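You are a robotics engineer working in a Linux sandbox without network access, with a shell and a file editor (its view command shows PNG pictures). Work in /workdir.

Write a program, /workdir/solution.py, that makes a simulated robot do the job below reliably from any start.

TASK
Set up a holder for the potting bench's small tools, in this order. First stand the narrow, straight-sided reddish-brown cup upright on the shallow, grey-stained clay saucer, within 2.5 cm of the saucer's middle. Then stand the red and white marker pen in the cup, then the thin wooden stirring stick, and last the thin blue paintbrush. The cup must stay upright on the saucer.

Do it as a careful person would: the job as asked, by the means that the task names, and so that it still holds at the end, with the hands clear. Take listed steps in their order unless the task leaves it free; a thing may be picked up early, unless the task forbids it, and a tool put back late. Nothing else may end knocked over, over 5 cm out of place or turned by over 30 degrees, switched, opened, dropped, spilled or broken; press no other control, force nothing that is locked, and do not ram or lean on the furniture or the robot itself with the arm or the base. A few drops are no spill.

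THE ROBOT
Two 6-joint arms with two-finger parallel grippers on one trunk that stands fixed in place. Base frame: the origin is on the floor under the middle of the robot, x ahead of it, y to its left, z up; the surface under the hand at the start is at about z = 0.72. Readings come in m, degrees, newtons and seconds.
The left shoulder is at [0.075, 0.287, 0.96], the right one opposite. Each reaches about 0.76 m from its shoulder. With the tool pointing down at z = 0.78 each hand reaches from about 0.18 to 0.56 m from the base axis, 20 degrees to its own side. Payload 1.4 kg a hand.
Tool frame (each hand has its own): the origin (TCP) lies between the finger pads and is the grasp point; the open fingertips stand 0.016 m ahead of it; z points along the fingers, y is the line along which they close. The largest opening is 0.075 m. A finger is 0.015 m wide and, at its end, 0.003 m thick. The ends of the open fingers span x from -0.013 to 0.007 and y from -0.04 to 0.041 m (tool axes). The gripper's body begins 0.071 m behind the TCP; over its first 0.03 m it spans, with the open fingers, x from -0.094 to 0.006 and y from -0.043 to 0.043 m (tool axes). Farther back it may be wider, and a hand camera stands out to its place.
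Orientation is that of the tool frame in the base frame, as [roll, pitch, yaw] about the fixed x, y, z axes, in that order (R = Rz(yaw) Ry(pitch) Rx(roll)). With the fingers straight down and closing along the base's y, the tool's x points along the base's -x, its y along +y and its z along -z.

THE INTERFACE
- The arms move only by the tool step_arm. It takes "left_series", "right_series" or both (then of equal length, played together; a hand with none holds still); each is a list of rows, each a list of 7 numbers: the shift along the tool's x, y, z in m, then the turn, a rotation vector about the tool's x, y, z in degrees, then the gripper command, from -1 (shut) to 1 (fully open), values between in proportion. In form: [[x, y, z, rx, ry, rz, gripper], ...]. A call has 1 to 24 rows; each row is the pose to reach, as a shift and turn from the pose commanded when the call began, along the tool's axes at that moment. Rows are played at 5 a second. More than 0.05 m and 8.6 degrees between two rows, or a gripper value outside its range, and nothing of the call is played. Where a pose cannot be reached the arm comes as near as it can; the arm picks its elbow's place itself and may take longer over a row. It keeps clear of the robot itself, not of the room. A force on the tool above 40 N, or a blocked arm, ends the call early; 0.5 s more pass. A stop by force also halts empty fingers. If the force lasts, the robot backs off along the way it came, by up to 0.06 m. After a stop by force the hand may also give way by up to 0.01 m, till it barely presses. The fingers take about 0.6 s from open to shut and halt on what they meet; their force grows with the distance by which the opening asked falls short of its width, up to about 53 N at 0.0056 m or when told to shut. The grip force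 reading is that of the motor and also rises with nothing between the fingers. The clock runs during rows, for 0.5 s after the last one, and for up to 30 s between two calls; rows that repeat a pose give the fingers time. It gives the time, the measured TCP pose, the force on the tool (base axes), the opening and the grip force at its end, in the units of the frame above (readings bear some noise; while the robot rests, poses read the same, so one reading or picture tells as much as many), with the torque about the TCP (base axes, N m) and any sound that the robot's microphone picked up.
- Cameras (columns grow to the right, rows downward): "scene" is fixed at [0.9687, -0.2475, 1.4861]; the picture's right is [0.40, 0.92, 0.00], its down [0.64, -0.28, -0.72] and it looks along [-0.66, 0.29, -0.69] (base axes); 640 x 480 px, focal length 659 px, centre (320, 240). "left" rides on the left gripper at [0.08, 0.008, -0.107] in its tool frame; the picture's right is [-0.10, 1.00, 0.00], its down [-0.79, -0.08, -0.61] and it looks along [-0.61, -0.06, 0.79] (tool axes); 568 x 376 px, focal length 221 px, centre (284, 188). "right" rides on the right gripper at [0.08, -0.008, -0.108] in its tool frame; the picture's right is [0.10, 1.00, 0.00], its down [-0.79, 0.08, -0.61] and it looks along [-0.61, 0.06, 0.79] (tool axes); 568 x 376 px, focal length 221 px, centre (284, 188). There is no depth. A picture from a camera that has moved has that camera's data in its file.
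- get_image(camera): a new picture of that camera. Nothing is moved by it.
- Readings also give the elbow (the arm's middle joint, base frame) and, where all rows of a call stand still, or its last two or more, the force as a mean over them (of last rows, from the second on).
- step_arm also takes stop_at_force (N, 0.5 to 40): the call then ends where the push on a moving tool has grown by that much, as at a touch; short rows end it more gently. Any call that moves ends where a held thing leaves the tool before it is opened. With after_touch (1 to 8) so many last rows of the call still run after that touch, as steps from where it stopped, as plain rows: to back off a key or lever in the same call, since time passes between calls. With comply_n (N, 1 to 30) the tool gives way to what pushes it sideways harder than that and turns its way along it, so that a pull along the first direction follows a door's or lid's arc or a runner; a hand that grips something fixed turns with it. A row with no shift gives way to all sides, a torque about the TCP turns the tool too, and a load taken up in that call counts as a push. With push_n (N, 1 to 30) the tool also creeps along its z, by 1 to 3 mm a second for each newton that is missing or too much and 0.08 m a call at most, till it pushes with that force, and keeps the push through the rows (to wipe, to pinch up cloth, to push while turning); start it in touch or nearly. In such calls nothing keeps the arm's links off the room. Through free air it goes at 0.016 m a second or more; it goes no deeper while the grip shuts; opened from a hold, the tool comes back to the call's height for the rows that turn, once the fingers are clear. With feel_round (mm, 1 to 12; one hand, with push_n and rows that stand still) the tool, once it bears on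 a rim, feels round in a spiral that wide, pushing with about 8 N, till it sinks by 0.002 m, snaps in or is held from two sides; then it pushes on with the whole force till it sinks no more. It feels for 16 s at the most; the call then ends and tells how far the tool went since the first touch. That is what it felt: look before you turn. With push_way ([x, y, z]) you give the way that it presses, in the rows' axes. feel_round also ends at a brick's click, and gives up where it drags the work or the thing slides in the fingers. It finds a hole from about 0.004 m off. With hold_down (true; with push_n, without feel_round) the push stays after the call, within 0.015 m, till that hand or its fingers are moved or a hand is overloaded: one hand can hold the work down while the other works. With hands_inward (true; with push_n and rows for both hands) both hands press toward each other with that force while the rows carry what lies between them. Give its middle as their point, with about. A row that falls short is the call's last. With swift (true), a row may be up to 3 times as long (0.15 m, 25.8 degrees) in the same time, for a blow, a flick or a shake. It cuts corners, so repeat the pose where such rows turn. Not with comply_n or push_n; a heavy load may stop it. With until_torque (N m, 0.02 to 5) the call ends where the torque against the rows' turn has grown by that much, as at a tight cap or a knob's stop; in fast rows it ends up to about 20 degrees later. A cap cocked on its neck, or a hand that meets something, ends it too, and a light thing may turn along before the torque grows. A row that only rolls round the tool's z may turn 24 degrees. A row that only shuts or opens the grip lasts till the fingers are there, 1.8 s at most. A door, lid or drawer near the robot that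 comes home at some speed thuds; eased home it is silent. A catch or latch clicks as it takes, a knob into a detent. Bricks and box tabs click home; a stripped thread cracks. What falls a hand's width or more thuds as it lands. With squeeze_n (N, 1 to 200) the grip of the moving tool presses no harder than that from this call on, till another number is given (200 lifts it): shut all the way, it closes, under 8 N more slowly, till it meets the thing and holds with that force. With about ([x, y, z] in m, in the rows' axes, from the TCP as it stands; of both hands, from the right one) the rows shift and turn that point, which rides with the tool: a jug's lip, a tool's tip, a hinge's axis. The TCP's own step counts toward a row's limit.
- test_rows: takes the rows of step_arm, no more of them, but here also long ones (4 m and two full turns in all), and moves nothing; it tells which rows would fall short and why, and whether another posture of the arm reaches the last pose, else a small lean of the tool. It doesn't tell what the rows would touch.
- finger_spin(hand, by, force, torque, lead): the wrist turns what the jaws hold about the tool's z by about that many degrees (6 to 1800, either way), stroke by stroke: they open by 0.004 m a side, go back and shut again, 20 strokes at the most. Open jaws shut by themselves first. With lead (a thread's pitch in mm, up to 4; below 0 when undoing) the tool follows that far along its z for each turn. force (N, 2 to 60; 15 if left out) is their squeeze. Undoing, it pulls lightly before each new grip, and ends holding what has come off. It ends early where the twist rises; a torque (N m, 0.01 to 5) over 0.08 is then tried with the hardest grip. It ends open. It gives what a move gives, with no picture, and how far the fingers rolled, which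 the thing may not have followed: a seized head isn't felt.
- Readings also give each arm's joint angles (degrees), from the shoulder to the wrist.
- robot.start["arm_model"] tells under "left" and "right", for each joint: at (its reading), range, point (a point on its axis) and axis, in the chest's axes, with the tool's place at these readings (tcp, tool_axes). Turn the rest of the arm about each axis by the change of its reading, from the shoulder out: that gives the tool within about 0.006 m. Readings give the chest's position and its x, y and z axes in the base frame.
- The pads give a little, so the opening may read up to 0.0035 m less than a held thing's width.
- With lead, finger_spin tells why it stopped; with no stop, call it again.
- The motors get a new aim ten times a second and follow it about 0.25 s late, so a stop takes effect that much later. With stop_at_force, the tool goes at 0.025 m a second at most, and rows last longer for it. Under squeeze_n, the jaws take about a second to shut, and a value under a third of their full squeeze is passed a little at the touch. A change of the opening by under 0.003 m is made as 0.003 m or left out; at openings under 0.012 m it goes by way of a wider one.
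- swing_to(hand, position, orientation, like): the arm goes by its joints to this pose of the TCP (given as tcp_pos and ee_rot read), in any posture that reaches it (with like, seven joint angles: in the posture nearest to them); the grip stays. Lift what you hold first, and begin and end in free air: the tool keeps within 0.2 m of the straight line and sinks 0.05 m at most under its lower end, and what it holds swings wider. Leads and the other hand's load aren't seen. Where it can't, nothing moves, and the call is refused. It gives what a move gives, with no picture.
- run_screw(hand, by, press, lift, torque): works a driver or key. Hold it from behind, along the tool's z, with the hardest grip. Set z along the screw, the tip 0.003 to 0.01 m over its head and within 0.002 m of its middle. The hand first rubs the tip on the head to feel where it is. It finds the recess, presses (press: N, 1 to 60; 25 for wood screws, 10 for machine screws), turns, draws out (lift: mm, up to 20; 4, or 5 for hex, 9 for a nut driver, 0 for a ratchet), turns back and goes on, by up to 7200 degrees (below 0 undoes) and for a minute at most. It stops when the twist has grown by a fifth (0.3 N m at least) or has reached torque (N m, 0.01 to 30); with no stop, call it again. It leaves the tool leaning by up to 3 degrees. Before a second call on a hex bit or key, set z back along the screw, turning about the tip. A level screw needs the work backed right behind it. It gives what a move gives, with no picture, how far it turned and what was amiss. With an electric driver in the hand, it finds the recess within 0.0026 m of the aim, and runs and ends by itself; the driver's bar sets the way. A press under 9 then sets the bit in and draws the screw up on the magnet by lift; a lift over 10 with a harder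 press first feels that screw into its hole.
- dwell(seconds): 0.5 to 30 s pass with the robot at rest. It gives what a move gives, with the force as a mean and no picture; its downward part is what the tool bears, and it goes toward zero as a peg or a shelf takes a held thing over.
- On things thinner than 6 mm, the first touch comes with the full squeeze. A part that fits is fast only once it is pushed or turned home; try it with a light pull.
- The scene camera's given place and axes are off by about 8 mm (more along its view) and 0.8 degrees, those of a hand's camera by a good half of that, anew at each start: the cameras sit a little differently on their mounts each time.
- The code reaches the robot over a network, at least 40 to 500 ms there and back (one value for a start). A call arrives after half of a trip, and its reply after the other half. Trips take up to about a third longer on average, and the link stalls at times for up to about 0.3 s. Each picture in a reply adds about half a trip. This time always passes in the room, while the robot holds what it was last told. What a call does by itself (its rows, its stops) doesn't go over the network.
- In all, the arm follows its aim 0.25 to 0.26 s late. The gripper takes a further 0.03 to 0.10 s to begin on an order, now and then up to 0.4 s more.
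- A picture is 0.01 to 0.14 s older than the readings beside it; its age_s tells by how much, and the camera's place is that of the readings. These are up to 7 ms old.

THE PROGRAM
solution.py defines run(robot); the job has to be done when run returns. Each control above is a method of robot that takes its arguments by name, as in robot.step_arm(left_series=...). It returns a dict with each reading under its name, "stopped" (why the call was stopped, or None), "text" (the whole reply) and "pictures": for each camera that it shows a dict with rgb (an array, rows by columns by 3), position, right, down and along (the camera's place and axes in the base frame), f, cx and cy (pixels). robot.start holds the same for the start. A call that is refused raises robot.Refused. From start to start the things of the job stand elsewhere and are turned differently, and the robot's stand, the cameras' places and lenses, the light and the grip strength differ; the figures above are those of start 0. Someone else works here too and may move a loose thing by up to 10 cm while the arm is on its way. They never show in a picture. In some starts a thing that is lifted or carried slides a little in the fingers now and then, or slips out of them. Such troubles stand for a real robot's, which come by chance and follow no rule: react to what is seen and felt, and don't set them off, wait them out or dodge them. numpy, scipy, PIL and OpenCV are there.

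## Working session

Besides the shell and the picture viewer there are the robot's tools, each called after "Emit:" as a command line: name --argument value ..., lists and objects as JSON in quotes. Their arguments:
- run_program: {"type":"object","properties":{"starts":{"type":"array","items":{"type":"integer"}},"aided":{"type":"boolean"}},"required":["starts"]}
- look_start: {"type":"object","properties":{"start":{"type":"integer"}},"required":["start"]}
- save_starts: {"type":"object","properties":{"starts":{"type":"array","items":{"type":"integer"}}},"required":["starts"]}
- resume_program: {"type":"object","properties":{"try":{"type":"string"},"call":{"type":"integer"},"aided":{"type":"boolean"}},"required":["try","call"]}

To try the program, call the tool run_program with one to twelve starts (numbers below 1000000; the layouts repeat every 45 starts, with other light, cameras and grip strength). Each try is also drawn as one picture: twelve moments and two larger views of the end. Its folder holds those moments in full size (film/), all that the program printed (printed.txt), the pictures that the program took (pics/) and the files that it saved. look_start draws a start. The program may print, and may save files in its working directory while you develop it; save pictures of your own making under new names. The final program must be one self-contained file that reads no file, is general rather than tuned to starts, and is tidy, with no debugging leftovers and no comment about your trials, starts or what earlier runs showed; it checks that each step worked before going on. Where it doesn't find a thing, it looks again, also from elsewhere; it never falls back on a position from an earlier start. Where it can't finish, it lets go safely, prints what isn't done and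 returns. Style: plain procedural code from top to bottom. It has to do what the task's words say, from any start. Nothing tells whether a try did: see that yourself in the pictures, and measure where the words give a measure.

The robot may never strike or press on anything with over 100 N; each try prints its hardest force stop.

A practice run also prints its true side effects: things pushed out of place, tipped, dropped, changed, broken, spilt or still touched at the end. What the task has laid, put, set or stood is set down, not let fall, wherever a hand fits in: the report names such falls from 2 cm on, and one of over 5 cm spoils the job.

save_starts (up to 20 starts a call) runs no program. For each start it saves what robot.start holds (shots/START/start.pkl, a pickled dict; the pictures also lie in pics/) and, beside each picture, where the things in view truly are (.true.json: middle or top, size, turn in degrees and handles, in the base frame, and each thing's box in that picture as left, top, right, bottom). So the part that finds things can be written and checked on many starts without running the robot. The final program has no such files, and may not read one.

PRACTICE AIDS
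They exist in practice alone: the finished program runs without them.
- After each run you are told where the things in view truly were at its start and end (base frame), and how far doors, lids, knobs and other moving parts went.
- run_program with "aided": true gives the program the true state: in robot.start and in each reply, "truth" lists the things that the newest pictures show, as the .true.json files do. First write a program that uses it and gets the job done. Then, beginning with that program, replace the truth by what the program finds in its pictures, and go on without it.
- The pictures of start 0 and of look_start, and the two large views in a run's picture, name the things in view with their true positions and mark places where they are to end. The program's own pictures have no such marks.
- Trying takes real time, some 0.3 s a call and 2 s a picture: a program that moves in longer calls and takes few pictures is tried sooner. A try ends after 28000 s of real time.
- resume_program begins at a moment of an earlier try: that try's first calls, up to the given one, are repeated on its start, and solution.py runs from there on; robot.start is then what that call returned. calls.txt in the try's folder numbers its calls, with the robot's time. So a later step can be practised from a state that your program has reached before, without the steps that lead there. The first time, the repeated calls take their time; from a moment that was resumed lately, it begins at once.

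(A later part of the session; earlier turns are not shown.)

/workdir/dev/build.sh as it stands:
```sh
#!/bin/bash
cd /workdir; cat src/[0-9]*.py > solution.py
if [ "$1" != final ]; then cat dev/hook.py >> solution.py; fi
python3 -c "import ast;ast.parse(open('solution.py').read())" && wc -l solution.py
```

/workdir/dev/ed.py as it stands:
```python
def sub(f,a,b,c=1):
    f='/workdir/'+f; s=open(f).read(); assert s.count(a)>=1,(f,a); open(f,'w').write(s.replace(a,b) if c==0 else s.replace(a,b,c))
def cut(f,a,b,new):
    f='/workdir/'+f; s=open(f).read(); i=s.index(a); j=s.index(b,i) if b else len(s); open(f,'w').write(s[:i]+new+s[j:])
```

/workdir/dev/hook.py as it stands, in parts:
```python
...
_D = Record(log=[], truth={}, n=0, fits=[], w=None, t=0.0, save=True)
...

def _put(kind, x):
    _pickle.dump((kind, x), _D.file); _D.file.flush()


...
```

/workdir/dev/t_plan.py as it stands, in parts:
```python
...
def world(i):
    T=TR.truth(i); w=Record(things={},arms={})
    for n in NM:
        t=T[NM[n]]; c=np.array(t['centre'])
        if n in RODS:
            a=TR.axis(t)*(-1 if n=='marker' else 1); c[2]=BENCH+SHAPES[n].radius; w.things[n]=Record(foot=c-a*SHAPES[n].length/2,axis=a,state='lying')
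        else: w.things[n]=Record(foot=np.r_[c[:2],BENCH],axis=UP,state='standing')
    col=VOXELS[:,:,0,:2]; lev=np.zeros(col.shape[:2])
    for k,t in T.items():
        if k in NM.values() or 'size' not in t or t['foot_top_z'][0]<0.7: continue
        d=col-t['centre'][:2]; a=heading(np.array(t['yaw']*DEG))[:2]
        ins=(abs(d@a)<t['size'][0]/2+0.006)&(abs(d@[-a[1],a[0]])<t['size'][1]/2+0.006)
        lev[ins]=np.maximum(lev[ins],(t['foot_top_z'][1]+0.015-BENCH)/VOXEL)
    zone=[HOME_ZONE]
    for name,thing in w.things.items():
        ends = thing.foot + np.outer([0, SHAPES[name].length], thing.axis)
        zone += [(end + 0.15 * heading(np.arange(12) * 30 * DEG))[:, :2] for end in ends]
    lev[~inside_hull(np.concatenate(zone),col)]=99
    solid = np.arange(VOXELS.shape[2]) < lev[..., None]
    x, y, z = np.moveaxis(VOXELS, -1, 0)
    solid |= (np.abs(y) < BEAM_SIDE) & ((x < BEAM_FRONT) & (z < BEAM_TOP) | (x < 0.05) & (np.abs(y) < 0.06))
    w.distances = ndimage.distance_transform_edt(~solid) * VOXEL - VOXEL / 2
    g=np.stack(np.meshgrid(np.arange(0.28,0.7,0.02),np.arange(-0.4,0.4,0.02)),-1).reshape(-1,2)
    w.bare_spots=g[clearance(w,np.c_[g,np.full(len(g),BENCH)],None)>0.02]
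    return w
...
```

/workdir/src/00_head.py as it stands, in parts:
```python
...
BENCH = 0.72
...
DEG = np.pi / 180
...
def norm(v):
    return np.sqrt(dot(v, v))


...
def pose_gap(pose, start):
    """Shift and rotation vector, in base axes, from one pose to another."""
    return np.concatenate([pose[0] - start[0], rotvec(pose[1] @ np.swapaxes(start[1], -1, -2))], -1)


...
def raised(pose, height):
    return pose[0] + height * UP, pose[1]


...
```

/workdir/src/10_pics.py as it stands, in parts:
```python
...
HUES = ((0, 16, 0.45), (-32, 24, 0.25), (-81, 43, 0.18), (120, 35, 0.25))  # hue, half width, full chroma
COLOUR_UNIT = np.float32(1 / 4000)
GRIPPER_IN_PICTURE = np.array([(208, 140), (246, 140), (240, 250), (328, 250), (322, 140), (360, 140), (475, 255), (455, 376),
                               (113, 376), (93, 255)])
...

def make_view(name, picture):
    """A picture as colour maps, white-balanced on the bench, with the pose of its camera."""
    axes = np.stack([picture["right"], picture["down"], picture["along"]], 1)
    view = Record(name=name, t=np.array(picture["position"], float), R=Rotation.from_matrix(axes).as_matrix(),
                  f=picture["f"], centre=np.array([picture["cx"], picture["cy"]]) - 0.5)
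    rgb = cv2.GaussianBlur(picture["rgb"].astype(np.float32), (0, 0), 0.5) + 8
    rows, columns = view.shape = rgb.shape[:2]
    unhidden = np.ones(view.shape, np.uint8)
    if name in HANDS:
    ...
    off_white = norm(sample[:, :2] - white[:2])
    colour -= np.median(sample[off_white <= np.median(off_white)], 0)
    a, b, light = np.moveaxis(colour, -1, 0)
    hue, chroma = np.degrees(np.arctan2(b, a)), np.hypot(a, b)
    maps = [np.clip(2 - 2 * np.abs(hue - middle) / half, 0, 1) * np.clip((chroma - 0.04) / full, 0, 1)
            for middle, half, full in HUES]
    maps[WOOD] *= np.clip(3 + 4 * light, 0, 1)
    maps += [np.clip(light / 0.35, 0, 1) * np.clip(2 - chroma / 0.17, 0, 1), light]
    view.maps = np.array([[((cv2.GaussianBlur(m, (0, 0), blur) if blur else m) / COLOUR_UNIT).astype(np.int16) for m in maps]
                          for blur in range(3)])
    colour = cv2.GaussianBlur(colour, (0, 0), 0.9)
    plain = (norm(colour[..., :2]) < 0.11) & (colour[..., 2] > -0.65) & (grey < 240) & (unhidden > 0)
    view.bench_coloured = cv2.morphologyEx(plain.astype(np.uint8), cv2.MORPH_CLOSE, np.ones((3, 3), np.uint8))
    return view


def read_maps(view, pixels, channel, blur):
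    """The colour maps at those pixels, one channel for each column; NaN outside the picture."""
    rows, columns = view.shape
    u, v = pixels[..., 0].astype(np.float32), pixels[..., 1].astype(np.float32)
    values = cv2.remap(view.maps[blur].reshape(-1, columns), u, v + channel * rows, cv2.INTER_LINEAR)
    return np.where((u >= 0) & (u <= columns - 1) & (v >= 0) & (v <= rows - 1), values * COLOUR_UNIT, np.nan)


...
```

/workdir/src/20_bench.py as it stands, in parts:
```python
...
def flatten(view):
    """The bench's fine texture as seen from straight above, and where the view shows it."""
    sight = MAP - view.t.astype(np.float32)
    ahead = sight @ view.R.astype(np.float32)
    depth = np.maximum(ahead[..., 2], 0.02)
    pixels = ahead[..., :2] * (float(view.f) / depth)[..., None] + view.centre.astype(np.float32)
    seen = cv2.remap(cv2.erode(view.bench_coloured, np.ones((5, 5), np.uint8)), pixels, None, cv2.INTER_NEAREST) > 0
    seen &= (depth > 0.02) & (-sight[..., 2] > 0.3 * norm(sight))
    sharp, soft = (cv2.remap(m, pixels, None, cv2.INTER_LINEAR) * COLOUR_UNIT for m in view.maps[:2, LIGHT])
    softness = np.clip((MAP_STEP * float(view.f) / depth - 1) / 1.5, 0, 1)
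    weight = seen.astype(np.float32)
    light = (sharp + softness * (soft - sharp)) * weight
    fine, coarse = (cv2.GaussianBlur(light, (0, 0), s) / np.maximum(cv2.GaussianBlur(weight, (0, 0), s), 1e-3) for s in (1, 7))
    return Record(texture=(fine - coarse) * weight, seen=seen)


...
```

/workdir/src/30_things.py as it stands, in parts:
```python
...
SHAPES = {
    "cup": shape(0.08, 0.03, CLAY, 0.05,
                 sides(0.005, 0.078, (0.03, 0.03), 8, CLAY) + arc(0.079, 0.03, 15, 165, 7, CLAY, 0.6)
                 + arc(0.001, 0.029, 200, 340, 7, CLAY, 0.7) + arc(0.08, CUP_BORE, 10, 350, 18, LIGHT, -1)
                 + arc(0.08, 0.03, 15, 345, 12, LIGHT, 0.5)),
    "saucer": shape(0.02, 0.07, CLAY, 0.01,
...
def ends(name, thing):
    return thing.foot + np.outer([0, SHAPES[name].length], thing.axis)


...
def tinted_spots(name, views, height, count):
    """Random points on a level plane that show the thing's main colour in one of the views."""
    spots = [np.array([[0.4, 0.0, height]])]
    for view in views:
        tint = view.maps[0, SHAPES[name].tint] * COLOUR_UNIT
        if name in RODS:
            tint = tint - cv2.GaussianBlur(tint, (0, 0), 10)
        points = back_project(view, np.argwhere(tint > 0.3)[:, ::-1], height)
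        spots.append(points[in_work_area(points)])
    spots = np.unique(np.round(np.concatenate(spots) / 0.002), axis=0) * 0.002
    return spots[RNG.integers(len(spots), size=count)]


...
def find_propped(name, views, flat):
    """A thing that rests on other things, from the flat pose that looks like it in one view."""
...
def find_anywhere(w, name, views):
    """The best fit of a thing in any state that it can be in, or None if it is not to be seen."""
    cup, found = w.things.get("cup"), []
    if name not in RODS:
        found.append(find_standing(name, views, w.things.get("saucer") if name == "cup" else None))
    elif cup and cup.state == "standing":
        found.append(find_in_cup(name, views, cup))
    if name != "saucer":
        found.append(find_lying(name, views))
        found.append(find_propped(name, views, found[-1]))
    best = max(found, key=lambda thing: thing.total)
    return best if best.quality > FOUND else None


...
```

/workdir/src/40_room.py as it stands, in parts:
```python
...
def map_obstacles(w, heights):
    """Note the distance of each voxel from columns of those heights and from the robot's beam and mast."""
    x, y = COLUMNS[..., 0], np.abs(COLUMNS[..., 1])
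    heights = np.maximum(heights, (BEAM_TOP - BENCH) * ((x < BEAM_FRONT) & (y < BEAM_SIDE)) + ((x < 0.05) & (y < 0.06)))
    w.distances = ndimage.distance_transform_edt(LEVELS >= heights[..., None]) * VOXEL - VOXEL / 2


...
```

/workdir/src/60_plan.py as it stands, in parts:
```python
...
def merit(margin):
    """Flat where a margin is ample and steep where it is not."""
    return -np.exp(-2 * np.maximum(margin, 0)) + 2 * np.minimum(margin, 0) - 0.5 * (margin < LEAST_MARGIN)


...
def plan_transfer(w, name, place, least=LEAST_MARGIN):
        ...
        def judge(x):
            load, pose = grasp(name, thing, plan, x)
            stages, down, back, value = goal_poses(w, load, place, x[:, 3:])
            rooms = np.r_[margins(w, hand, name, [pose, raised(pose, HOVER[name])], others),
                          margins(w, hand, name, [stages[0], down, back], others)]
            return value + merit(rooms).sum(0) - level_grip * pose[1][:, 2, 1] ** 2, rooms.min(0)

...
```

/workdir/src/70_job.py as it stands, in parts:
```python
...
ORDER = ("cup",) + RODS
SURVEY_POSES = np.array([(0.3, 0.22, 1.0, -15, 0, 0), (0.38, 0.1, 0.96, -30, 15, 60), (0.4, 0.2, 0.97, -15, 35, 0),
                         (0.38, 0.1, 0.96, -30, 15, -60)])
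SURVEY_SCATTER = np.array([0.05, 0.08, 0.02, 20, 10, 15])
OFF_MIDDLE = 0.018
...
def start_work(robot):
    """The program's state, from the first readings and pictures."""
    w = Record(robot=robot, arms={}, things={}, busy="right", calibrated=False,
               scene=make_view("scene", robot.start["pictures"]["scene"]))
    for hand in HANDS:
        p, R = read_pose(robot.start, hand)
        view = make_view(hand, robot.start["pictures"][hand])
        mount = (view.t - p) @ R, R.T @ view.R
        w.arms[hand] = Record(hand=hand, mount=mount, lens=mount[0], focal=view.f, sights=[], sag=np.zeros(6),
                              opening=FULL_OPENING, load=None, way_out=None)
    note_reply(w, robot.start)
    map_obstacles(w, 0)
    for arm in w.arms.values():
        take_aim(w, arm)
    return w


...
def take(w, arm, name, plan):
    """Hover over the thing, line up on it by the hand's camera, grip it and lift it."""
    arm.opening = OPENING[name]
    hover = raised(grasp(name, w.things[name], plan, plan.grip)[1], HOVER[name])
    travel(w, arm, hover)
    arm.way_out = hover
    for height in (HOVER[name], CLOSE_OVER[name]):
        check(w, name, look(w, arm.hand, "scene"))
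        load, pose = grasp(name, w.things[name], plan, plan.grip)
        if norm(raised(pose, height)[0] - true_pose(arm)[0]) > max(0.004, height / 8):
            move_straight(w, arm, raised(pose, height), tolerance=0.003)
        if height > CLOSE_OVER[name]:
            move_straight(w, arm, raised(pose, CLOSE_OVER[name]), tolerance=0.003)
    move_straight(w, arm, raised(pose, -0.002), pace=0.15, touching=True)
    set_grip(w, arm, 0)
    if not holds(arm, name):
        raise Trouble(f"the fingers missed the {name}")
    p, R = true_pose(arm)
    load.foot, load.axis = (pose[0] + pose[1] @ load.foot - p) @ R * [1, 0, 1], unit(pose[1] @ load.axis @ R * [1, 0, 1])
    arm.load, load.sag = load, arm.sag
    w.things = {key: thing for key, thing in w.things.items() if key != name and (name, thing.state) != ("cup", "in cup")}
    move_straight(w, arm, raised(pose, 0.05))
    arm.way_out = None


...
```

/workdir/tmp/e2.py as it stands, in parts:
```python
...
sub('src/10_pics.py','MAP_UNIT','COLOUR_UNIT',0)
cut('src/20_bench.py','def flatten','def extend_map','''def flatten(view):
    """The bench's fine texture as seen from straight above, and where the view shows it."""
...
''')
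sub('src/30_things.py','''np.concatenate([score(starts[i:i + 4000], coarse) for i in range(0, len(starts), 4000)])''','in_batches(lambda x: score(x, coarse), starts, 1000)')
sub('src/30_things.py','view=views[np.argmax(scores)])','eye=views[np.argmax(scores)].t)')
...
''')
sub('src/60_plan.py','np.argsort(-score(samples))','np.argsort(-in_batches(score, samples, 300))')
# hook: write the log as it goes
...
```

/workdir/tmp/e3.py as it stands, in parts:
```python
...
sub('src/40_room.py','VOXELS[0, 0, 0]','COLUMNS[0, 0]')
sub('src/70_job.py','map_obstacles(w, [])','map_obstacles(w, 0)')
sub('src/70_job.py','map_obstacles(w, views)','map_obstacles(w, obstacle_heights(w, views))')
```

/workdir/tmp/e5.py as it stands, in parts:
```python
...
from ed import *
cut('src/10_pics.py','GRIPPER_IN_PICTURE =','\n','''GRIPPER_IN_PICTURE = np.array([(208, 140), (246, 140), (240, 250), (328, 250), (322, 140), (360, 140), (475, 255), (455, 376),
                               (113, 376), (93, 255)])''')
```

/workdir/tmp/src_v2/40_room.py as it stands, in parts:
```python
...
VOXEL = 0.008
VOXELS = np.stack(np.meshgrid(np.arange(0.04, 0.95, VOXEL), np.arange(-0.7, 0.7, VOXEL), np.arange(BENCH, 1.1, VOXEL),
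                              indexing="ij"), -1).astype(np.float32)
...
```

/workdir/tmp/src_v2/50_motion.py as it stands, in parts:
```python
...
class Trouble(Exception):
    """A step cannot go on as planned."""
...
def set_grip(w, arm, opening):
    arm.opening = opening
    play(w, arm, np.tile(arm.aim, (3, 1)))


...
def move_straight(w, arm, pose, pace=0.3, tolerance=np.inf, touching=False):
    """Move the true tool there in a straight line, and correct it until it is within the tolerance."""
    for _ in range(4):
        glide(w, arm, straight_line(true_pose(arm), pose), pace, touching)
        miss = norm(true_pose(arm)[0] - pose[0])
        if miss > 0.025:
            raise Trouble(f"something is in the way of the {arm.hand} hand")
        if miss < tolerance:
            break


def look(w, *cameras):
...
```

View /workdir/tmp/a.png

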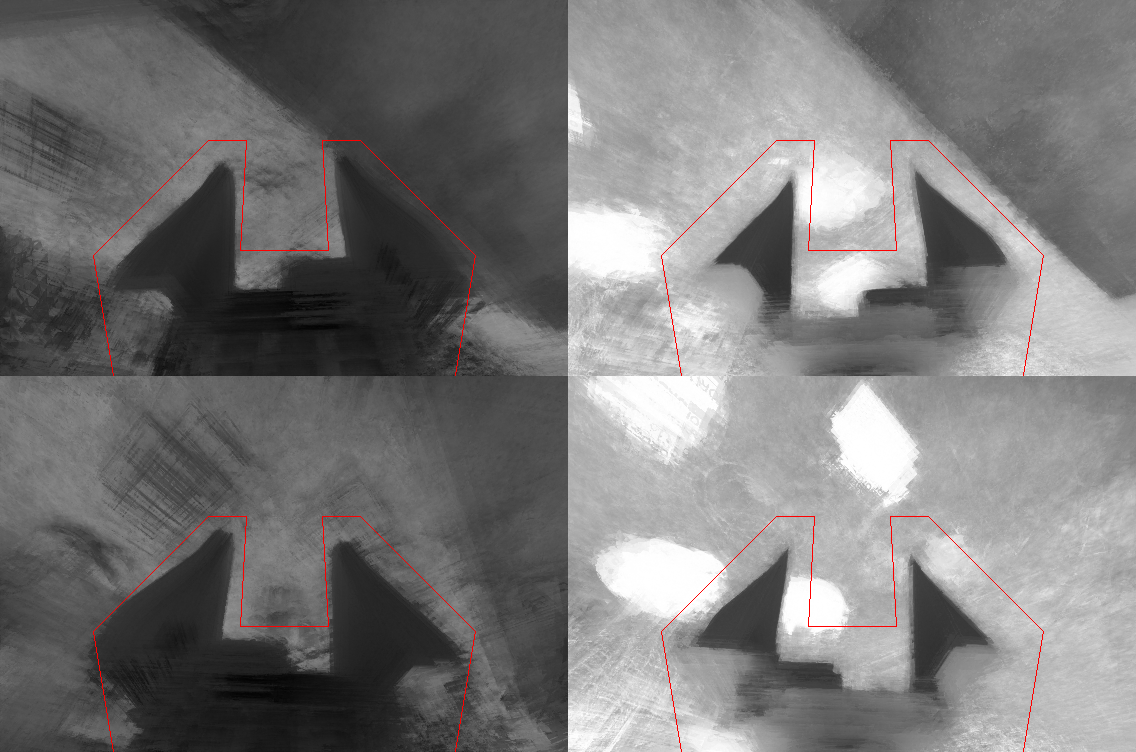

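```bash
cd /workdir; cat > tmp/e6.py <<'EOF'
import sys; sys.path.insert(0,'dev')
from ed import *
cut('src/70_job.py','SURVEY_POSES =','SURVEY_SCATTER','''SURVEY_POSES = np.array([(0.38, 0.27, 0.99, -30, 25, 15), (0.28, 0.07, 0.97, -40, 5, -25), (0.27, 0.09, 0.96, 10, 35, -10),
                         (0.43, 0.09, 0.97, 15, 10, -45), (0.39, 0.28, 1.0, -20, 15, -90), (0.28, 0.3, 0.97, 10, 30, 45)])
''')
sub('src/70_job.py','np.array([0.05, 0.08, 0.02, 20, 10, 15])','np.array([0.03, 0.04, 0.015, 12, 8, 12])')
sub('src/70_job.py','things={}, busy','things={}, tried_grips=[], busy')
sub('src/70_job.py','''    move_straight(w, arm, raised(pose, -0.002), pace=0.15, touching=True)
    set_grip(w, arm, 0)
''','''    w.tried_grips.append(pose)
    if move_straight(w, arm, raised(pose, -0.002), pace=0.15, touching=True) > 0.011:
        raise Trouble(f"the fingers do not get down to the {name}")
    set_grip(w, arm, 0)
''')
sub('src/50_motion.py','''and correct it until it is within the tolerance."""''','''and correct it until it is within the tolerance; returns the miss."""''')
sub('src/50_motion.py','''        if miss < tolerance:
            break
''','''        if miss < tolerance:
            break
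    return miss
''')
sub('src/60_plan.py','''            return value + merit(rooms).sum(0) - level_grip''','''            for tried in w.tried_grips:
                value = value - np.exp(-norm(pose_gap(pose, tried) / np.repeat([0.04, 30 * DEG], 3)) ** 2)
            return value + merit(rooms).sum(0) - level_grip''')
sub('src/30_things.py','''        found.append(find_propped(name, views, found[-1]))
''','''        propped = find_propped(name, views, found[-1])
        if ends(name, propped)[:, 2].max() > BENCH + SHAPES[name].radius + 0.008:
            found.append(propped)
''')
sub('dev/t_plan.py','w=Record(things={},arms={})','w=Record(things={},arms={},tried_grips=[])')
sub('dev/t_plan.py','col=VOXELS[:,:,0,:2]','col=COLUMNS[...,:2]')
cut('dev/t_plan.py','    solid = np.arange','    g=np.stack','    map_obstacles(w,lev*VOXEL)\n')
EOF
python3 tmp/e6.py; dev/build.sh; /usr/bin/time -f '%MkB %es' python3 dev/t_plan.py 7 2>&1 | cut -c1-200; /usr/bin/time -f '%MkB %es' python3 -c "
import sys; sys.path.insert(0,'dev')
from core import *"
```

```text
1449 solution.py
bash: line 183: /usr/bin/time: No such file or directorybash: /usr/bin/time: No such file or directory
```

```bash
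cd /workdir; cat > tmp/e7.py <<'EOF'
import sys; sys.path.insert(0,'dev')
from ed import *
cut('src/10_pics.py','COLOUR_UNIT =','GRIPPER_IN','')
sub('src/10_pics.py','def make_view(','''def to_bytes(values):
    return np.clip(100 * values + 150.5, 0, 255).astype(np.uint8)


def from_bytes(values):
    return (values.astype(np.float32) - 150) / 100


def make_view(''')
cut('src/10_pics.py','    view.maps = np.array','    colour = cv2.Gauss','''    view.maps = np.array([[to_bytes(cv2.GaussianBlur(m, (0, 0), blur) if blur else m) for m in maps] for blur in range(3)])
''')
sub('src/10_pics.py','values * COLOUR_UNIT','from_bytes(values)')
sub('src/20_bench.py','cv2.remap(m, pixels, None, cv2.INTER_LINEAR) * COLOUR_UNIT','cv2.remap(from_bytes(m), pixels, None, cv2.INTER_LINEAR)')
sub('src/30_things.py','view.maps[0, SHAPES[name].tint] * COLOUR_UNIT','from_bytes(view.maps[0, SHAPES[name].tint])')
EOF
python3 tmp/e7.py; grep -n COLOUR_UNIT src/*; dev/build.sh; python3 tmp/mem.py | cut -c1-200
```

```text
1455 solution.py
start 10 MB ['3324', '7712']
import 120 MB ['52504', '49336']
log 150 MB ['101240', '49336']
views 280 MB ['195576', '56244']
find 280 MB ['195608', '57056']
map 280 MB ['195612', '57736']
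55 cup    saucer r  1 0 v-0.00 line0.00 s60 tilt54 spin-31 [3.7 4.  4.8 4.3] [ 10  48  87  16 -22  34] [ 34  39 104   1  -2   3] [] 1.7s
plan 280 MB ['195616', '58080']
55 marker cup    r -1 1 v0.04 line0.09 s15 tilt-23 spin0 [1.7 2.2 3.  3.7] [ 39  39 124  15 -23 -93] [ 40  27 122 -25 -28  22] [-6  3  3 -1] 3.9s
plan 280 MB ['195616', '58080']
```

```bash
cd /workdir; python3 - <<'EOF'
import sys; sys.path.insert(0,'dev')
from ed import *
sub('dev/hook.py',"def _put(kind, x):","""import builtins as _builtins
_D.text = open('dev.txt', 'w')


def print(*a):
    _builtins.print(*a, file=_D.text, flush=True)
    if not str(a[0]).startswith((' ', 'PLAN')): _builtins.print(f'[{_D.n}]', *a)


def _put(kind, x):""")
EOF
dev/build.sh; python3 -c "
import runpy,os; os.chdir('/tmp'); runpy.run_path('/workdir/solution.py')"
```

```text
1464 solution.py
```

Emit:
run_program --starts '[97,103,107,109,117,121,123,127]' --aided true

```text
start 97: the program ran to its end; ended at 1423 s after 571 calls; force stops 0; side effects: none; picture: runs/009_start97/film.png
truly, at the start (base frame, m): stick cup middle [0.614, -0.282, 0.76], turned 179.0 degrees; clay saucer middle [0.524, -0.071, 0.73], turned 146.0 degrees; marker pen middle [0.305, -0.279, 0.729], turned -174.0 degrees; stirring stick middle [0.579, 0.099, 0.724], turned -135.0 degrees; art brush middle [0.392, 0.016, 0.725], turned 27.0 degrees; index card middle [0.233, -0.509, 0.721], turned -128.0 degrees; sponge middle [0.12, -0.615, 0.736]; mixing beaker middle [0.318, -0.672, 0.775], turned -135.0 degrees; ink pad middle [0.368, -0.424, 0.728], turned -135.0 degrees; rubber stamp middle [0.421, -0.301, 0.759], turned -144.0 degrees; dial middle [0.513, -0.392, 0.768], turned to 0.0 degrees (shut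 0.0, open 355.0); kitchen timer middle [0.513, -0.392, 0.737], turned -135.0 degrees; desk fan vanes middle [0.634, -0.598, 0.985], turned to 0.0 degrees (shut 0.0, open 180.0); desk fan middle [0.613, -0.633, 0.919], turned 149.0 degrees
truly, at the end (base frame, m): stick cup middle [0.532, -0.065, 0.765], turned -142.0 degrees; clay saucer middle [0.524, -0.071, 0.73], turned 146.0 degrees; marker pen middle [0.543, -0.073, 0.796], turned 141.0 degrees; stirring stick middle [0.455, 0.213, 0.724], turned -66.0 degrees; art brush middle [0.392, 0.016, 0.725], turned 27.0 degrees; rubber stamp middle [0.421, -0.301, 0.759], turned -144.0 degrees; ink pad middle [0.368, -0.424, 0.728], turned -135.0 degrees; dial middle [0.513, -0.392, 0.768], turned to 0.0 degrees (shut 0.0, open 355.0); index card middle [0.233, -0.509, 0.721], turned -128.0 degrees; kitchen timer middle [0.513, -0.392, 0.737], turned -135.0 degrees; mixing beaker middle [0.318, -0.672, 0.775], turned -135.0 degrees; sponge middle [0.12, -0.615, 0.736]; desk fan vanes middle [0.634, -0.598, 0.985], turned to 0.0 degrees (shut 0.0, open 180.0)
truly, parts that move: dial turns from 0 (shut) to 355 (open) degrees: 0 at the start, 0 to 0 on the way, 0 at the end; desk fan vanes turns from 0 (shut) to 180 (open) degrees: 0 at the start, 0 to 0 on the way, 0 at the end; bench scale tare button slides from 0 (shut) to 2 (open) mm: -0 at the start, -0 to -0 on the way, -0 at the end; desk fan speed dial turns from 0 (shut) to 120 (open) degrees: 0 at the start, 0 to 0 on the way, 0 at the end; printer print key slides from 0 (shut) to 4 (open) mm: -0 at the start, -0 to -0 on the way, -0 at the end; printer power key slides from 0 (shut) to 4 (open) mm: -0 at the start, -0 to -0 on the way, -0 at the end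; thermostat dial turns from 0 (shut) to 180 (open) degrees: 0 at the start, 0 to 0 on the way, 0 at the end; plant mister trigger turns from 0 (shut) to 20 (open) degrees: -0 at the start, -0 to -0 on the way, -0 at the end
[40] Interrupted: the cup has moved.
[170] Interrupted: the left arm stopped: stopped in row 2 (left hand): the held thing left the tool; the commanded pose is now the measured one.
[212] Interrupted: the fingers missed the stick.
[238] Interrupted: the fingers missed the stick.
[265] Interrupted: the fingers missed the stick.
[313] Interrupted: the right arm stopped: it fell short.
[388] Interrupted: the cup is not to be seen where it should be.
[443] Interrupted: there is no room for the right hand.
[475] Interrupted: the fingers missed the stick.
[502] Interrupted: the fingers missed the stick.
[533] Interrupted: there is no room for the right hand.
[568] Interrupted: the fingers missed the stick.
[571] Not in place: stick, brush.
[571] END calls 571 sim 1423s real 2237s cpu 386s peak 284MB

start 103: the program ran to its end; ended at 674 s after 253 calls; force stops 0; side effects: saucer was pushed out of place; stick pot is still touched; picture: runs/009_start103/film.png
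truly, at the start (base frame, m): stick cup middle [0.702, -0.013, 0.76], turned -122.0 degrees; clay saucer middle [0.516, 0.092, 0.73], turned -139.0 degrees; marker pen middle [0.336, -0.047, 0.729], turned -123.0 degrees; stirring stick middle [0.615, 0.205, 0.724], turned -135.0 degrees; art brush middle [0.307, 0.007, 0.725], turned -133.0 degrees; rubber stamp middle [0.456, -0.194, 0.759], turned -144.0 degrees; ink pad middle [0.403, -0.318, 0.728], turned -135.0 degrees; index card middle [0.269, -0.403, 0.721], turned -128.0 degrees; dial middle [0.548, -0.286, 0.768], turned to 0.0 degrees (shut 0.0, open 355.0); kitchen timer middle [0.548, -0.286, 0.737], turned -135.0 degrees
truly, at the end (base frame, m): stick cup middle [0.485, 0.101, 0.771], turned -150.0 degrees; clay saucer middle [0.565, 0.071, 0.73], turned -139.0 degrees; marker pen middle [0.336, -0.047, 0.729], turned -123.0 degrees; stirring stick middle [0.615, 0.205, 0.724], turned -135.0 degrees; art brush middle [0.307, 0.007, 0.725], turned -133.0 degrees; rubber stamp middle [0.456, -0.194, 0.759], turned -144.0 degrees; ink pad middle [0.403, -0.318, 0.728], turned -135.0 degrees; dial middle [0.548, -0.286, 0.768], turned to 0.0 degrees (shut 0.0, open 355.0); kitchen timer middle [0.548, -0.286, 0.737], turned -135.0 degrees; bench scale tare button middle [0.805, 0.149, 0.739], slid to -0.0 (shut 0.0, open 0.002); bench scale middle [0.905, 0.127, 0.729], turned -135.0 degrees
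truly, parts that move: dial turns from 0 (shut) to 355 (open) degrees: 0 at the start, 0 to 0 on the way, 0 at the end; desk fan vanes turns from 0 (shut) to 180 (open) degrees: 0 at the start, 0 to 0 on the way, 0 at the end; bench scale tare button slides from 0 (shut) to 2 (open) mm: -0 at the start, -0 to -0 on the way, -0 at the end; desk fan speed dial turns from 0 (shut) to 120 (open) degrees: 0 at the start, 0 to 0 on the way, 0 at the end; thermostat dial turns from 0 (shut) to 180 (open) degrees: 0 at the start, 0 to 0 on the way, 0 at the end; printer print key slides from 0 (shut) to 4 (open) mm: -0 at the start, -0 to -0 on the way, -0 at the end; printer power key slides from 0 (shut) to 4 (open) mm: -0 at the start, -0 to -0 on the way, -0 at the end
[45] Interrupted: the right arm stopped: stopped in row 10 (right hand): the held thing left the tool; the commanded pose is now the measured one.
[89] Interrupted: something is in the way of the right hand.
[146] Interrupted: something is in the way of the left hand.
[184] Interrupted: the left arm stopped: stopped in row 12 (left hand): the held thing left the tool; the commanded pose is now the measured one.
[210] Interrupted: there is no free way for the right hand.
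[253] Interrupted: there is no room for the right hand.
[253] Interrupted: there is no room for the right hand.
[253] Interrupted: there is no room for the right hand.
[253] Interrupted: there is no room for the right hand.
[253] Interrupted: there is no room for the right hand.
[253] Interrupted: there is no room for the right hand.
[253] Interrupted: there is no room for the right hand.
[253] Interrupted: there is no room for the right hand.
[253] Not in place: cup, marker, stick, brush.
[253] END calls 253 sim 673s real 1310s cpu 168s peak 286MB

start 107: the program ran to its end; ended at 649 s after 262 calls; force stops 0; side effects: none; picture: runs/009_start107/film.png
truly, at the start (base frame, m): stick cup middle [0.538, 0.206, 0.76], turned -22.0 degrees; clay saucer middle [0.533, -0.027, 0.73], turned -54.0 degrees; marker pen middle [0.629, -0.142, 0.729], turned -111.0 degrees; stirring stick middle [0.325, 0.085, 0.724], turned -45.0 degrees; art brush middle [0.486, -0.261, 0.725], turned -31.0 degrees; plant mister trigger middle [0.334, 0.588, 0.9], turned to -0.0 degrees (shut 0.0, open 20.0); plant mister middle [0.36, 0.573, 0.832], turned -30.0 degrees; sown seed pan middle [0.233, 0.488, 0.74], turned -42.0 degrees; potted many-leaved echeveria middle [0.139, 0.627, 0.767], turned -46.0 degrees; bench scale middle [0.403, 0.375, 0.729], turned -45.0 degrees; plant pot middle [0.318, 0.7, 0.755], turned -47.0 degrees; bench scale tare button middle [0.381, 0.275, 0.739], slid to -0.0 (shut 0.0, open 0.002); potted star-shaped haworthia middle [0.062, 0.686, 0.77], turned -47.0 degrees; plant pot middle [0.254, 0.764, 0.753], turned -39.0 degrees; hopper gate handle middle [0.418, 0.842, 0.859], slid to -0.0 (shut 0.0, open 0.04);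 thermostat dial middle [0.611, 0.459, 0.743], turned to 0.0 degrees (shut 0.0, open 180.0)
truly, at the end (base frame, m): stick cup middle [0.534, -0.031, 0.765], turned -65.0 degrees; clay saucer middle [0.533, -0.027, 0.73], turned -54.0 degrees; marker pen middle [0.543, -0.035, 0.794], turned -15.0 degrees; stirring stick middle [0.334, 0.087, 0.724], turned -45.0 degrees; art brush middle [0.486, -0.261, 0.725], turned -31.0 degrees; bench scale middle [0.403, 0.375, 0.729], turned -45.0 degrees; sown seed pan middle [0.233, 0.488, 0.74], turned -42.0 degrees; rubber stamp middle [0.725, -0.074, 0.759], turned -54.0 degrees
truly, parts that move: plant mister trigger turns from 0 (shut) to 20 (open) degrees: -0 at the start, -0 to -0 on the way, -0 at the end; bench scale tare button slides from 0 (shut) to 2 (open) mm: -0 at the start, -0 to -0 on the way, -0 at the end; hopper gate handle slides from 0 (shut) to 40 (open) mm: -0 at the start, -0 to -0 on the way, -0 at the end; thermostat dial turns from 0 (shut) to 180 (open) degrees: 0 at the start, 0 to 0 on the way, 0 at the end; dial turns from 0 (shut) to 355 (open) degrees: 0 at the start, 0 to 0 on the way, 0 at the end; propagator vent slides from 0 (shut) to 45 (open) mm: 0 at the start, 0 to 0 on the way, 0 at the end; printer power key slides from 0 (shut) to 4 (open) mm: -0 at the start, -0 to -0 on the way, -0 at the end; printer print key slides from 0 (shut) to 4 (open) mm: -0 at the start, -0 to -0 on the way, -0 at the end
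[68] Interrupted: the stick is not to be seen where it should be.
[108] Interrupted: the right arm stopped: stopped in row 4 (right hand): the held thing left the tool; the commanded pose is now the measured one.
[176] Interrupted: the stick is not to be seen where it should be.
[216] Interrupted: the left arm stopped: stopped in row 10 (left hand): the held thing left the tool; the commanded pose is now the measured one.
[260] Interrupted: the left arm stopped: stopped in row 7 (left hand): the held thing left the tool; the commanded pose is now the measured one.
[262] Interrupted: there is no room for the left hand.
[262] Interrupted: there is no room for the left hand.
[262] Interrupted: there is no room for the left hand.
[262] Interrupted: there is no room for the left hand.
[262] Interrupted: there is no room for the left hand.
[262] Interrupted: there is no room for the left hand.
[262] Interrupted: there is no room for the left hand.
[262] Interrupted: there is no room for the left hand.
[262] Not in place: stick, brush.
[262] END calls 262 sim 649s real 1132s cpu 185s peak 283MB

start 109: the program ran to its end; ended at 951 s after 344 calls; force stops 0; side effects: stick pot broken; stick pot was dropped, not set down; stick cup was let fall 6074 cm into its place; picture: runs/009_start109/film.png
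truly, at the start (base frame, m): stick cup middle [0.701, -0.025, 0.76], turned -68.0 degrees; clay saucer middle [0.513, -0.05, 0.73], turned -38.0 degrees; marker pen middle [0.418, -0.17, 0.729], turned 12.0 degrees; stirring stick middle [0.615, 0.135, 0.724], turned -135.0 degrees; art brush middle [0.349, -0.001, 0.725], turned 53.0 degrees; rubber stamp middle [0.456, -0.265, 0.759], turned -144.0 degrees; ink pad middle [0.403, -0.389, 0.728], turned -135.0 degrees; dial middle [0.548, -0.357, 0.768], turned to 0.0 degrees (shut 0.0, open 355.0); kitchen timer middle [0.548, -0.357, 0.737], turned -135.0 degrees; index card middle [0.269, -0.474, 0.721], turned -128.0 degrees
truly, at the end (base frame, m): clay saucer middle [0.513, -0.05, 0.73], turned -38.0 degrees; marker pen middle [0.418, -0.17, 0.729], turned 12.0 degrees; stirring stick middle [0.615, 0.135, 0.724], turned -135.0 degrees; art brush middle [0.349, -0.001, 0.725], turned 53.0 degrees; ink pad middle [0.403, -0.389, 0.728], turned -135.0 degrees; rubber stamp middle [0.456, -0.265, 0.759], turned -144.0 degrees; index card middle [0.269, -0.474, 0.721], turned -128.0 degrees; dial middle [0.548, -0.357, 0.768], turned to 0.0 degrees (shut 0.0, open 355.0); kitchen timer middle [0.548, -0.357, 0.737], turned -135.0 degrees; sponge middle [0.156, -0.58, 0.736]; mixing beaker middle [0.354, -0.636, 0.775], turned -135.0 degrees
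truly, parts that move: dial turns from 0 (shut) to 355 (open) degrees: 0 at the start, 0 to 0 on the way, 0 at the end; bench scale tare button slides from 0 (shut) to 2 (open) mm: -0 at the start, -0 to -0 on the way, -0 at the end; desk fan vanes turns from 0 (shut) to 180 (open) degrees: 0 at the start, 0 to 0 on the way, 0 at the end; desk fan speed dial turns from 0 (shut) to 120 (open) degrees: 0 at the start, 0 to 0 on the way, 0 at the end; thermostat dial turns from 0 (shut) to 180 (open) degrees: 0 at the start, 0 to 0 on the way, 0 at the end; plant mister trigger turns from 0 (shut) to 20 (open) degrees: -0 at the start, -0 to -0 on the way, -0 at the end
[48] Interrupted: the right arm stopped: stopped in row 7 (right hand): the held thing left the tool; the commanded pose is now the measured one.
[87] Interrupted: something is in the way of the left hand.
[97] Interrupted: the cup is not to be seen where it should be.
[128] Interrupted: the cup is nowhere to be seen.
[156] Interrupted: the cup is nowhere to be seen.
[185] Interrupted: the cup is nowhere to be seen.
[215] Interrupted: the cup is nowhere to be seen.
[243] Interrupted: the cup is nowhere to be seen.
[270] Interrupted: the cup is nowhere to be seen.
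[295] Interrupted: the cup is nowhere to be seen.
[325] Interrupted: the cup is nowhere to be seen.
[344] Interrupted: the cup is nowhere to be seen.
[344] Not in place: cup, marker, stick, brush.
[344] END calls 344 sim 951s real 1514s cpu 282s peak 290MB

start 117: the program ran to its end; ended at 608 s after 247 calls; force stops 0; side effects: none; picture: runs/009_start117/film.png
truly, at the start (base frame, m): stick cup middle [0.465, -0.154, 0.76], turned -131.0 degrees; clay saucer middle [0.48, 0.158, 0.73], turned -41.0 degrees; marker pen middle [0.377, -0.049, 0.729], turned -94.0 degrees; stirring stick middle [0.579, 0.17, 0.724], turned -135.0 degrees; art brush middle [0.231, 0.011, 0.725], turned 70.0 degrees; mixing beaker middle [0.318, -0.601, 0.775], turned -135.0 degrees; index card middle [0.233, -0.438, 0.721], turned -128.0 degrees; ink pad middle [0.368, -0.353, 0.728], turned -135.0 degrees; dial middle [0.513, -0.322, 0.768], turned to 0.0 degrees (shut 0.0, open 355.0); rubber stamp middle [0.421, -0.23, 0.759], turned -144.0 degrees; kitchen timer middle [0.513, -0.322, 0.737], turned -135.0 degrees; desk fan middle [0.613, -0.563, 0.919], turned 149.0 degrees
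truly, at the end (base frame, m): stick cup middle [0.483, 0.152, 0.765], turned -139.0 degrees; clay saucer middle [0.48, 0.158, 0.73], turned -41.0 degrees; marker pen middle [0.481, 0.166, 0.796], turned -75.0 degrees; stirring stick middle [0.504, 0.141, 0.81], turned 159.0 degrees; art brush middle [0.49, 0.17, 0.839], turned 120.0 degrees; ink pad middle [0.368, -0.353, 0.728], turned -135.0 degrees; rubber stamp middle [0.421, -0.23, 0.759], turned -144.0 degrees; index card middle [0.233, -0.438, 0.721], turned -128.0 degrees; dial middle [0.513, -0.322, 0.768], turned to 0.0 degrees (shut 0.0, open 355.0); kitchen timer middle [0.513, -0.322, 0.737], turned -135.0 degrees; mixing beaker middle [0.318, -0.601, 0.775], turned -135.0 degrees; desk fan vanes middle [0.634, -0.527, 0.985], turned to 0.0 degrees (shut 0.0, open 180.0)
truly, parts that move: dial turns from 0 (shut) to 355 (open) degrees: 0 at the start, 0 to 0 on the way, 0 at the end; desk fan vanes turns from 0 (shut) to 180 (open) degrees: 0 at the start, 0 to 0 on the way, 0 at the end; bench scale tare button slides from 0 (shut) to 2 (open) mm: -0 at the start, -0 to -0 on the way, -0 at the end; desk fan speed dial turns from 0 (shut) to 120 (open) degrees: 0 at the start, 0 to 0 on the way, 0 at the end; thermostat dial turns from 0 (shut) to 180 (open) degrees: 0 at the start, 0 to 0 on the way, 0 at the end; plant mister trigger turns from 0 (shut) to 20 (open) degrees: -0 at the start, -0 to -0 on the way, -0 at the end
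[83] Interrupted: the left arm stopped: stopped in row 7 (left hand): the held thing left the tool; the commanded pose is now the measured one.
[247] The cup stands on the saucer with the three tools in it.
[247] END calls 247 sim 608s real 1092s cpu 142s peak 283MB

start 121: the program ran to its end; ended at 448 s after 191 calls; force stops 0; side effects: none; picture: runs/009_start121/film.png
truly, at the start (base frame, m): stick cup middle [0.604, -0.167, 0.76], turned 16.0 degrees; clay saucer middle [0.48, 0.026, 0.73], turned 34.0 degrees; marker pen middle [0.243, -0.161, 0.729], turned -114.0 degrees; stirring stick middle [0.579, 0.17, 0.724], turned -135.0 degrees; art brush middle [0.252, 0.054, 0.725], turned -122.0 degrees; mixing beaker middle [0.318, -0.601, 0.775], turned -135.0 degrees; index card middle [0.233, -0.438, 0.721], turned -128.0 degrees; sponge middle [0.12, -0.544, 0.736]; ink pad middle [0.368, -0.353, 0.728], turned -135.0 degrees; desk fan vanes middle [0.634, -0.527, 0.985], turned to 0.0 degrees (shut 0.0, open 180.0); dial middle [0.513, -0.322, 0.768], turned to 0.0 degrees (shut 0.0, open 355.0); rubber stamp middle [0.421, -0.23, 0.759], turned -144.0 degrees; kitchen timer middle [0.513, -0.322, 0.737], turned -135.0 degrees; desk fan middle [0.613, -0.563, 0.919], turned 149.0 degrees
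truly, at the end (base frame, m): stick cup middle [0.478, 0.026, 0.765], turned 61.0 degrees; clay saucer middle [0.48, 0.026, 0.73], turned 34.0 degrees; marker pen middle [0.492, 0.025, 0.796], turned 157.0 degrees; stirring stick middle [0.48, 0.05, 0.81], turned -21.0 degrees; art brush middle [0.447, 0.039, 0.828], turned 143.0 degrees; ink pad middle [0.368, -0.353, 0.728], turned -135.0 degrees; rubber stamp middle [0.421, -0.23, 0.759], turned -144.0 degrees; index card middle [0.233, -0.438, 0.721], turned -128.0 degrees; dial middle [0.513, -0.322, 0.768], turned to 0.0 degrees (shut 0.0, open 355.0); kitchen timer middle [0.513, -0.322, 0.737], turned -135.0 degrees; mixing beaker middle [0.318, -0.601, 0.775], turned -135.0 degrees; sponge middle [0.12, -0.544, 0.736]; desk fan vanes middle [0.634, -0.527, 0.985], turned to 0.0 degrees (shut 0.0, open 180.0)
truly, parts that move: desk fan vanes turns from 0 (shut) to 180 (open) degrees: 0 at the start, 0 to 0 on the way, 0 at the end; dial turns from 0 (shut) to 355 (open) degrees: 0 at the start, 0 to 0 on the way, 0 at the end; bench scale tare button slides from 0 (shut) to 2 (open) mm: -0 at the start, -0 to -0 on the way, -0 at the end; desk fan speed dial turns from 0 (shut) to 120 (open) degrees: 0 at the start, 0 to 0 on the way, 0 at the end; printer print key slides from 0 (shut) to 4 (open) mm: -0 at the start, -0 to -0 on the way, -0 at the end; thermostat dial turns from 0 (shut) to 180 (open) degrees: 0 at the start, 0 to 0 on the way, 0 at the end; printer power key slides from 0 (shut) to 4 (open) mm: -0 at the start, -0 to -0 on the way, -0 at the end
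[191] The cup stands on the saucer with the three tools in it.
[191] END calls 191 sim 447s real 877s cpu 103s peak 279MB

start 123: the program ran to its end; ended at 473 s after 194 calls; force stops 0; side effects: none; picture: runs/009_start123/film.png
truly, at the start (base frame, m): stick cup middle [0.714, -0.13, 0.76], turned 100.0 degrees; clay saucer middle [0.523, -0.058, 0.73], turned 143.0 degrees; marker pen middle [0.33, -0.24, 0.729], turned -134.0 degrees; stirring stick middle [0.615, 0.135, 0.724], turned -135.0 degrees; art brush middle [0.284, -0.051, 0.725], turned 179.0 degrees; rubber stamp middle [0.456, -0.265, 0.759], turned -144.0 degrees; ink pad middle [0.403, -0.389, 0.728], turned -135.0 degrees; dial middle [0.548, -0.357, 0.768], turned to 0.0 degrees (shut 0.0, open 355.0); index card middle [0.269, -0.474, 0.721], turned -128.0 degrees; kitchen timer middle [0.548, -0.357, 0.737], turned -135.0 degrees
truly, at the end (base frame, m): stick cup middle [0.524, -0.054, 0.765], turned 130.0 degrees; clay saucer middle [0.523, -0.058, 0.73], turned 143.0 degrees; marker pen middle [0.538, -0.051, 0.796], turned 169.0 degrees; stirring stick middle [0.518, -0.03, 0.81], turned 10.0 degrees; art brush middle [0.543, -0.078, 0.833], turned -23.0 degrees; ink pad middle [0.403, -0.389, 0.728], turned -135.0 degrees; rubber stamp middle [0.456, -0.265, 0.759], turned -144.0 degrees; index card middle [0.269, -0.474, 0.721], turned -128.0 degrees; dial middle [0.548, -0.357, 0.768], turned to 0.0 degrees (shut 0.0, open 355.0); kitchen timer middle [0.548, -0.357, 0.737], turned -135.0 degrees; mixing beaker middle [0.354, -0.636, 0.775], turned -135.0 degrees
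truly, parts that move: dial turns from 0 (shut) to 355 (open) degrees: 0 at the start, 0 to 0 on the way, 0 at the end; desk fan vanes turns from 0 (shut) to 180 (open) degrees: 0 at the start, 0 to 0 on the way, 0 at the end; desk fan speed dial turns from 0 (shut) to 120 (open) degrees: 0 at the start, 0 to 0 on the way, 0 at the end; bench scale tare button slides from 0 (shut) to 2 (open) mm: -0 at the start, -0 to -0 on the way, -0 at the end; printer print key slides from 0 (shut) to 4 (open) mm: -0 at the start, -0 to -0 on the way, -0 at the end; thermostat dial turns from 0 (shut) to 180 (open) degrees: 0 at the start, 0 to 0 on the way, 0 at the end; printer power key slides from 0 (shut) to 4 (open) mm: -0 at the start, -0 to -0 on the way, -0 at the end
[194] The cup stands on the saucer with the three tools in it.
[194] END calls 194 sim 472s real 918s cpu 104s peak 289MB

start 127: the program ran to its end; ended at 612 s after 261 calls; force stops 0; side effects: none; picture: runs/009_start127/film.png
truly, at the start (base frame, m): stick cup middle [0.506, -0.55, 0.76], turned 115.0 degrees; clay saucer middle [0.462, -0.278, 0.73], turned 163.0 degrees; marker pen middle [0.277, -0.373, 0.729], turned 66.0 degrees; stirring stick middle [0.58, -0.29, 0.724], turned -180.0 degrees; art brush middle [0.236, -0.153, 0.725], turned -159.0 degrees; dial middle [0.185, -0.59, 0.768], turned to 0.0 degrees (shut 0.0, open 355.0); desk fan vanes middle [0.126, -0.821, 0.985], turned to 0.0 degrees (shut 0.0, open 180.0); kitchen timer middle [0.185, -0.59, 0.737], turned -180.0 degrees; rubber stamp middle [0.185, -0.46, 0.759], turned 171.0 degrees; ink pad middle [0.06, -0.51, 0.728], turned -180.0 degrees; desk fan middle [0.085, -0.831, 0.919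], turned 104.0 degrees; desk fan speed dial middle [0.153, -0.814, 0.767], turned to 0.0 degrees (shut 0.0, open 120.0); index card middle [-0.095, -0.475, 0.721], turned -173.0 degrees; mixing beaker middle [-0.15, -0.65, 0.775], turned -180.0 degrees
truly, at the end (base frame, m): stick cup middle [0.465, -0.274, 0.765], turned -114.0 degrees; clay saucer middle [0.462, -0.278, 0.73], turned 163.0 degrees; marker pen middle [0.463, -0.285, 0.793], turned -95.0 degrees; stirring stick middle [0.45, -0.292, 0.812], turned 35.0 degrees; art brush middle [0.447, -0.246, 0.831], turned 146.0 degrees; rubber stamp middle [0.185, -0.46, 0.759], turned 171.0 degrees; dial middle [0.185, -0.59, 0.768], turned to 0.0 degrees (shut 0.0, open 355.0); kitchen timer middle [0.185, -0.59, 0.737], turned -180.0 degrees; ink pad middle [0.06, -0.51, 0.728], turned -180.0 degrees
truly, parts that move: dial turns from 0 (shut) to 355 (open) degrees: 0 at the start, 0 to 0 on the way, 0 at the end; desk fan vanes turns from 0 (shut) to 180 (open) degrees: 0 at the start, 0 to 0 on the way, 0 at the end; desk fan speed dial turns from 0 (shut) to 120 (open) degrees: 0 at the start, 0 to 0 on the way, 0 at the end; bench scale tare button slides from 0 (shut) to 2 (open) mm: -0 at the start, -0 to -0 on the way, -0 at the end; thermostat dial turns from 0 (shut) to 180 (open) degrees: 0 at the start, 0 to 0 on the way, 0 at the end; printer power key slides from 0 (shut) to 4 (open) mm: -0 at the start, -0 to -0 on the way, -0 at the end; propagator vent slides from 0 (shut) to 45 (open) mm: 0 at the start, 0 to 0 on the way, 0 at the end; printer print key slides from 0 (shut) to 4 (open) mm: -0 at the start, -0 to -0 on the way, -0 at the end
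[160] Interrupted: the left arm stopped: it fell short.
[261] The cup stands on the saucer with the three tools in it.
[261] END calls 261 sim 612s real 1139s cpu 136s peak 281MB
```

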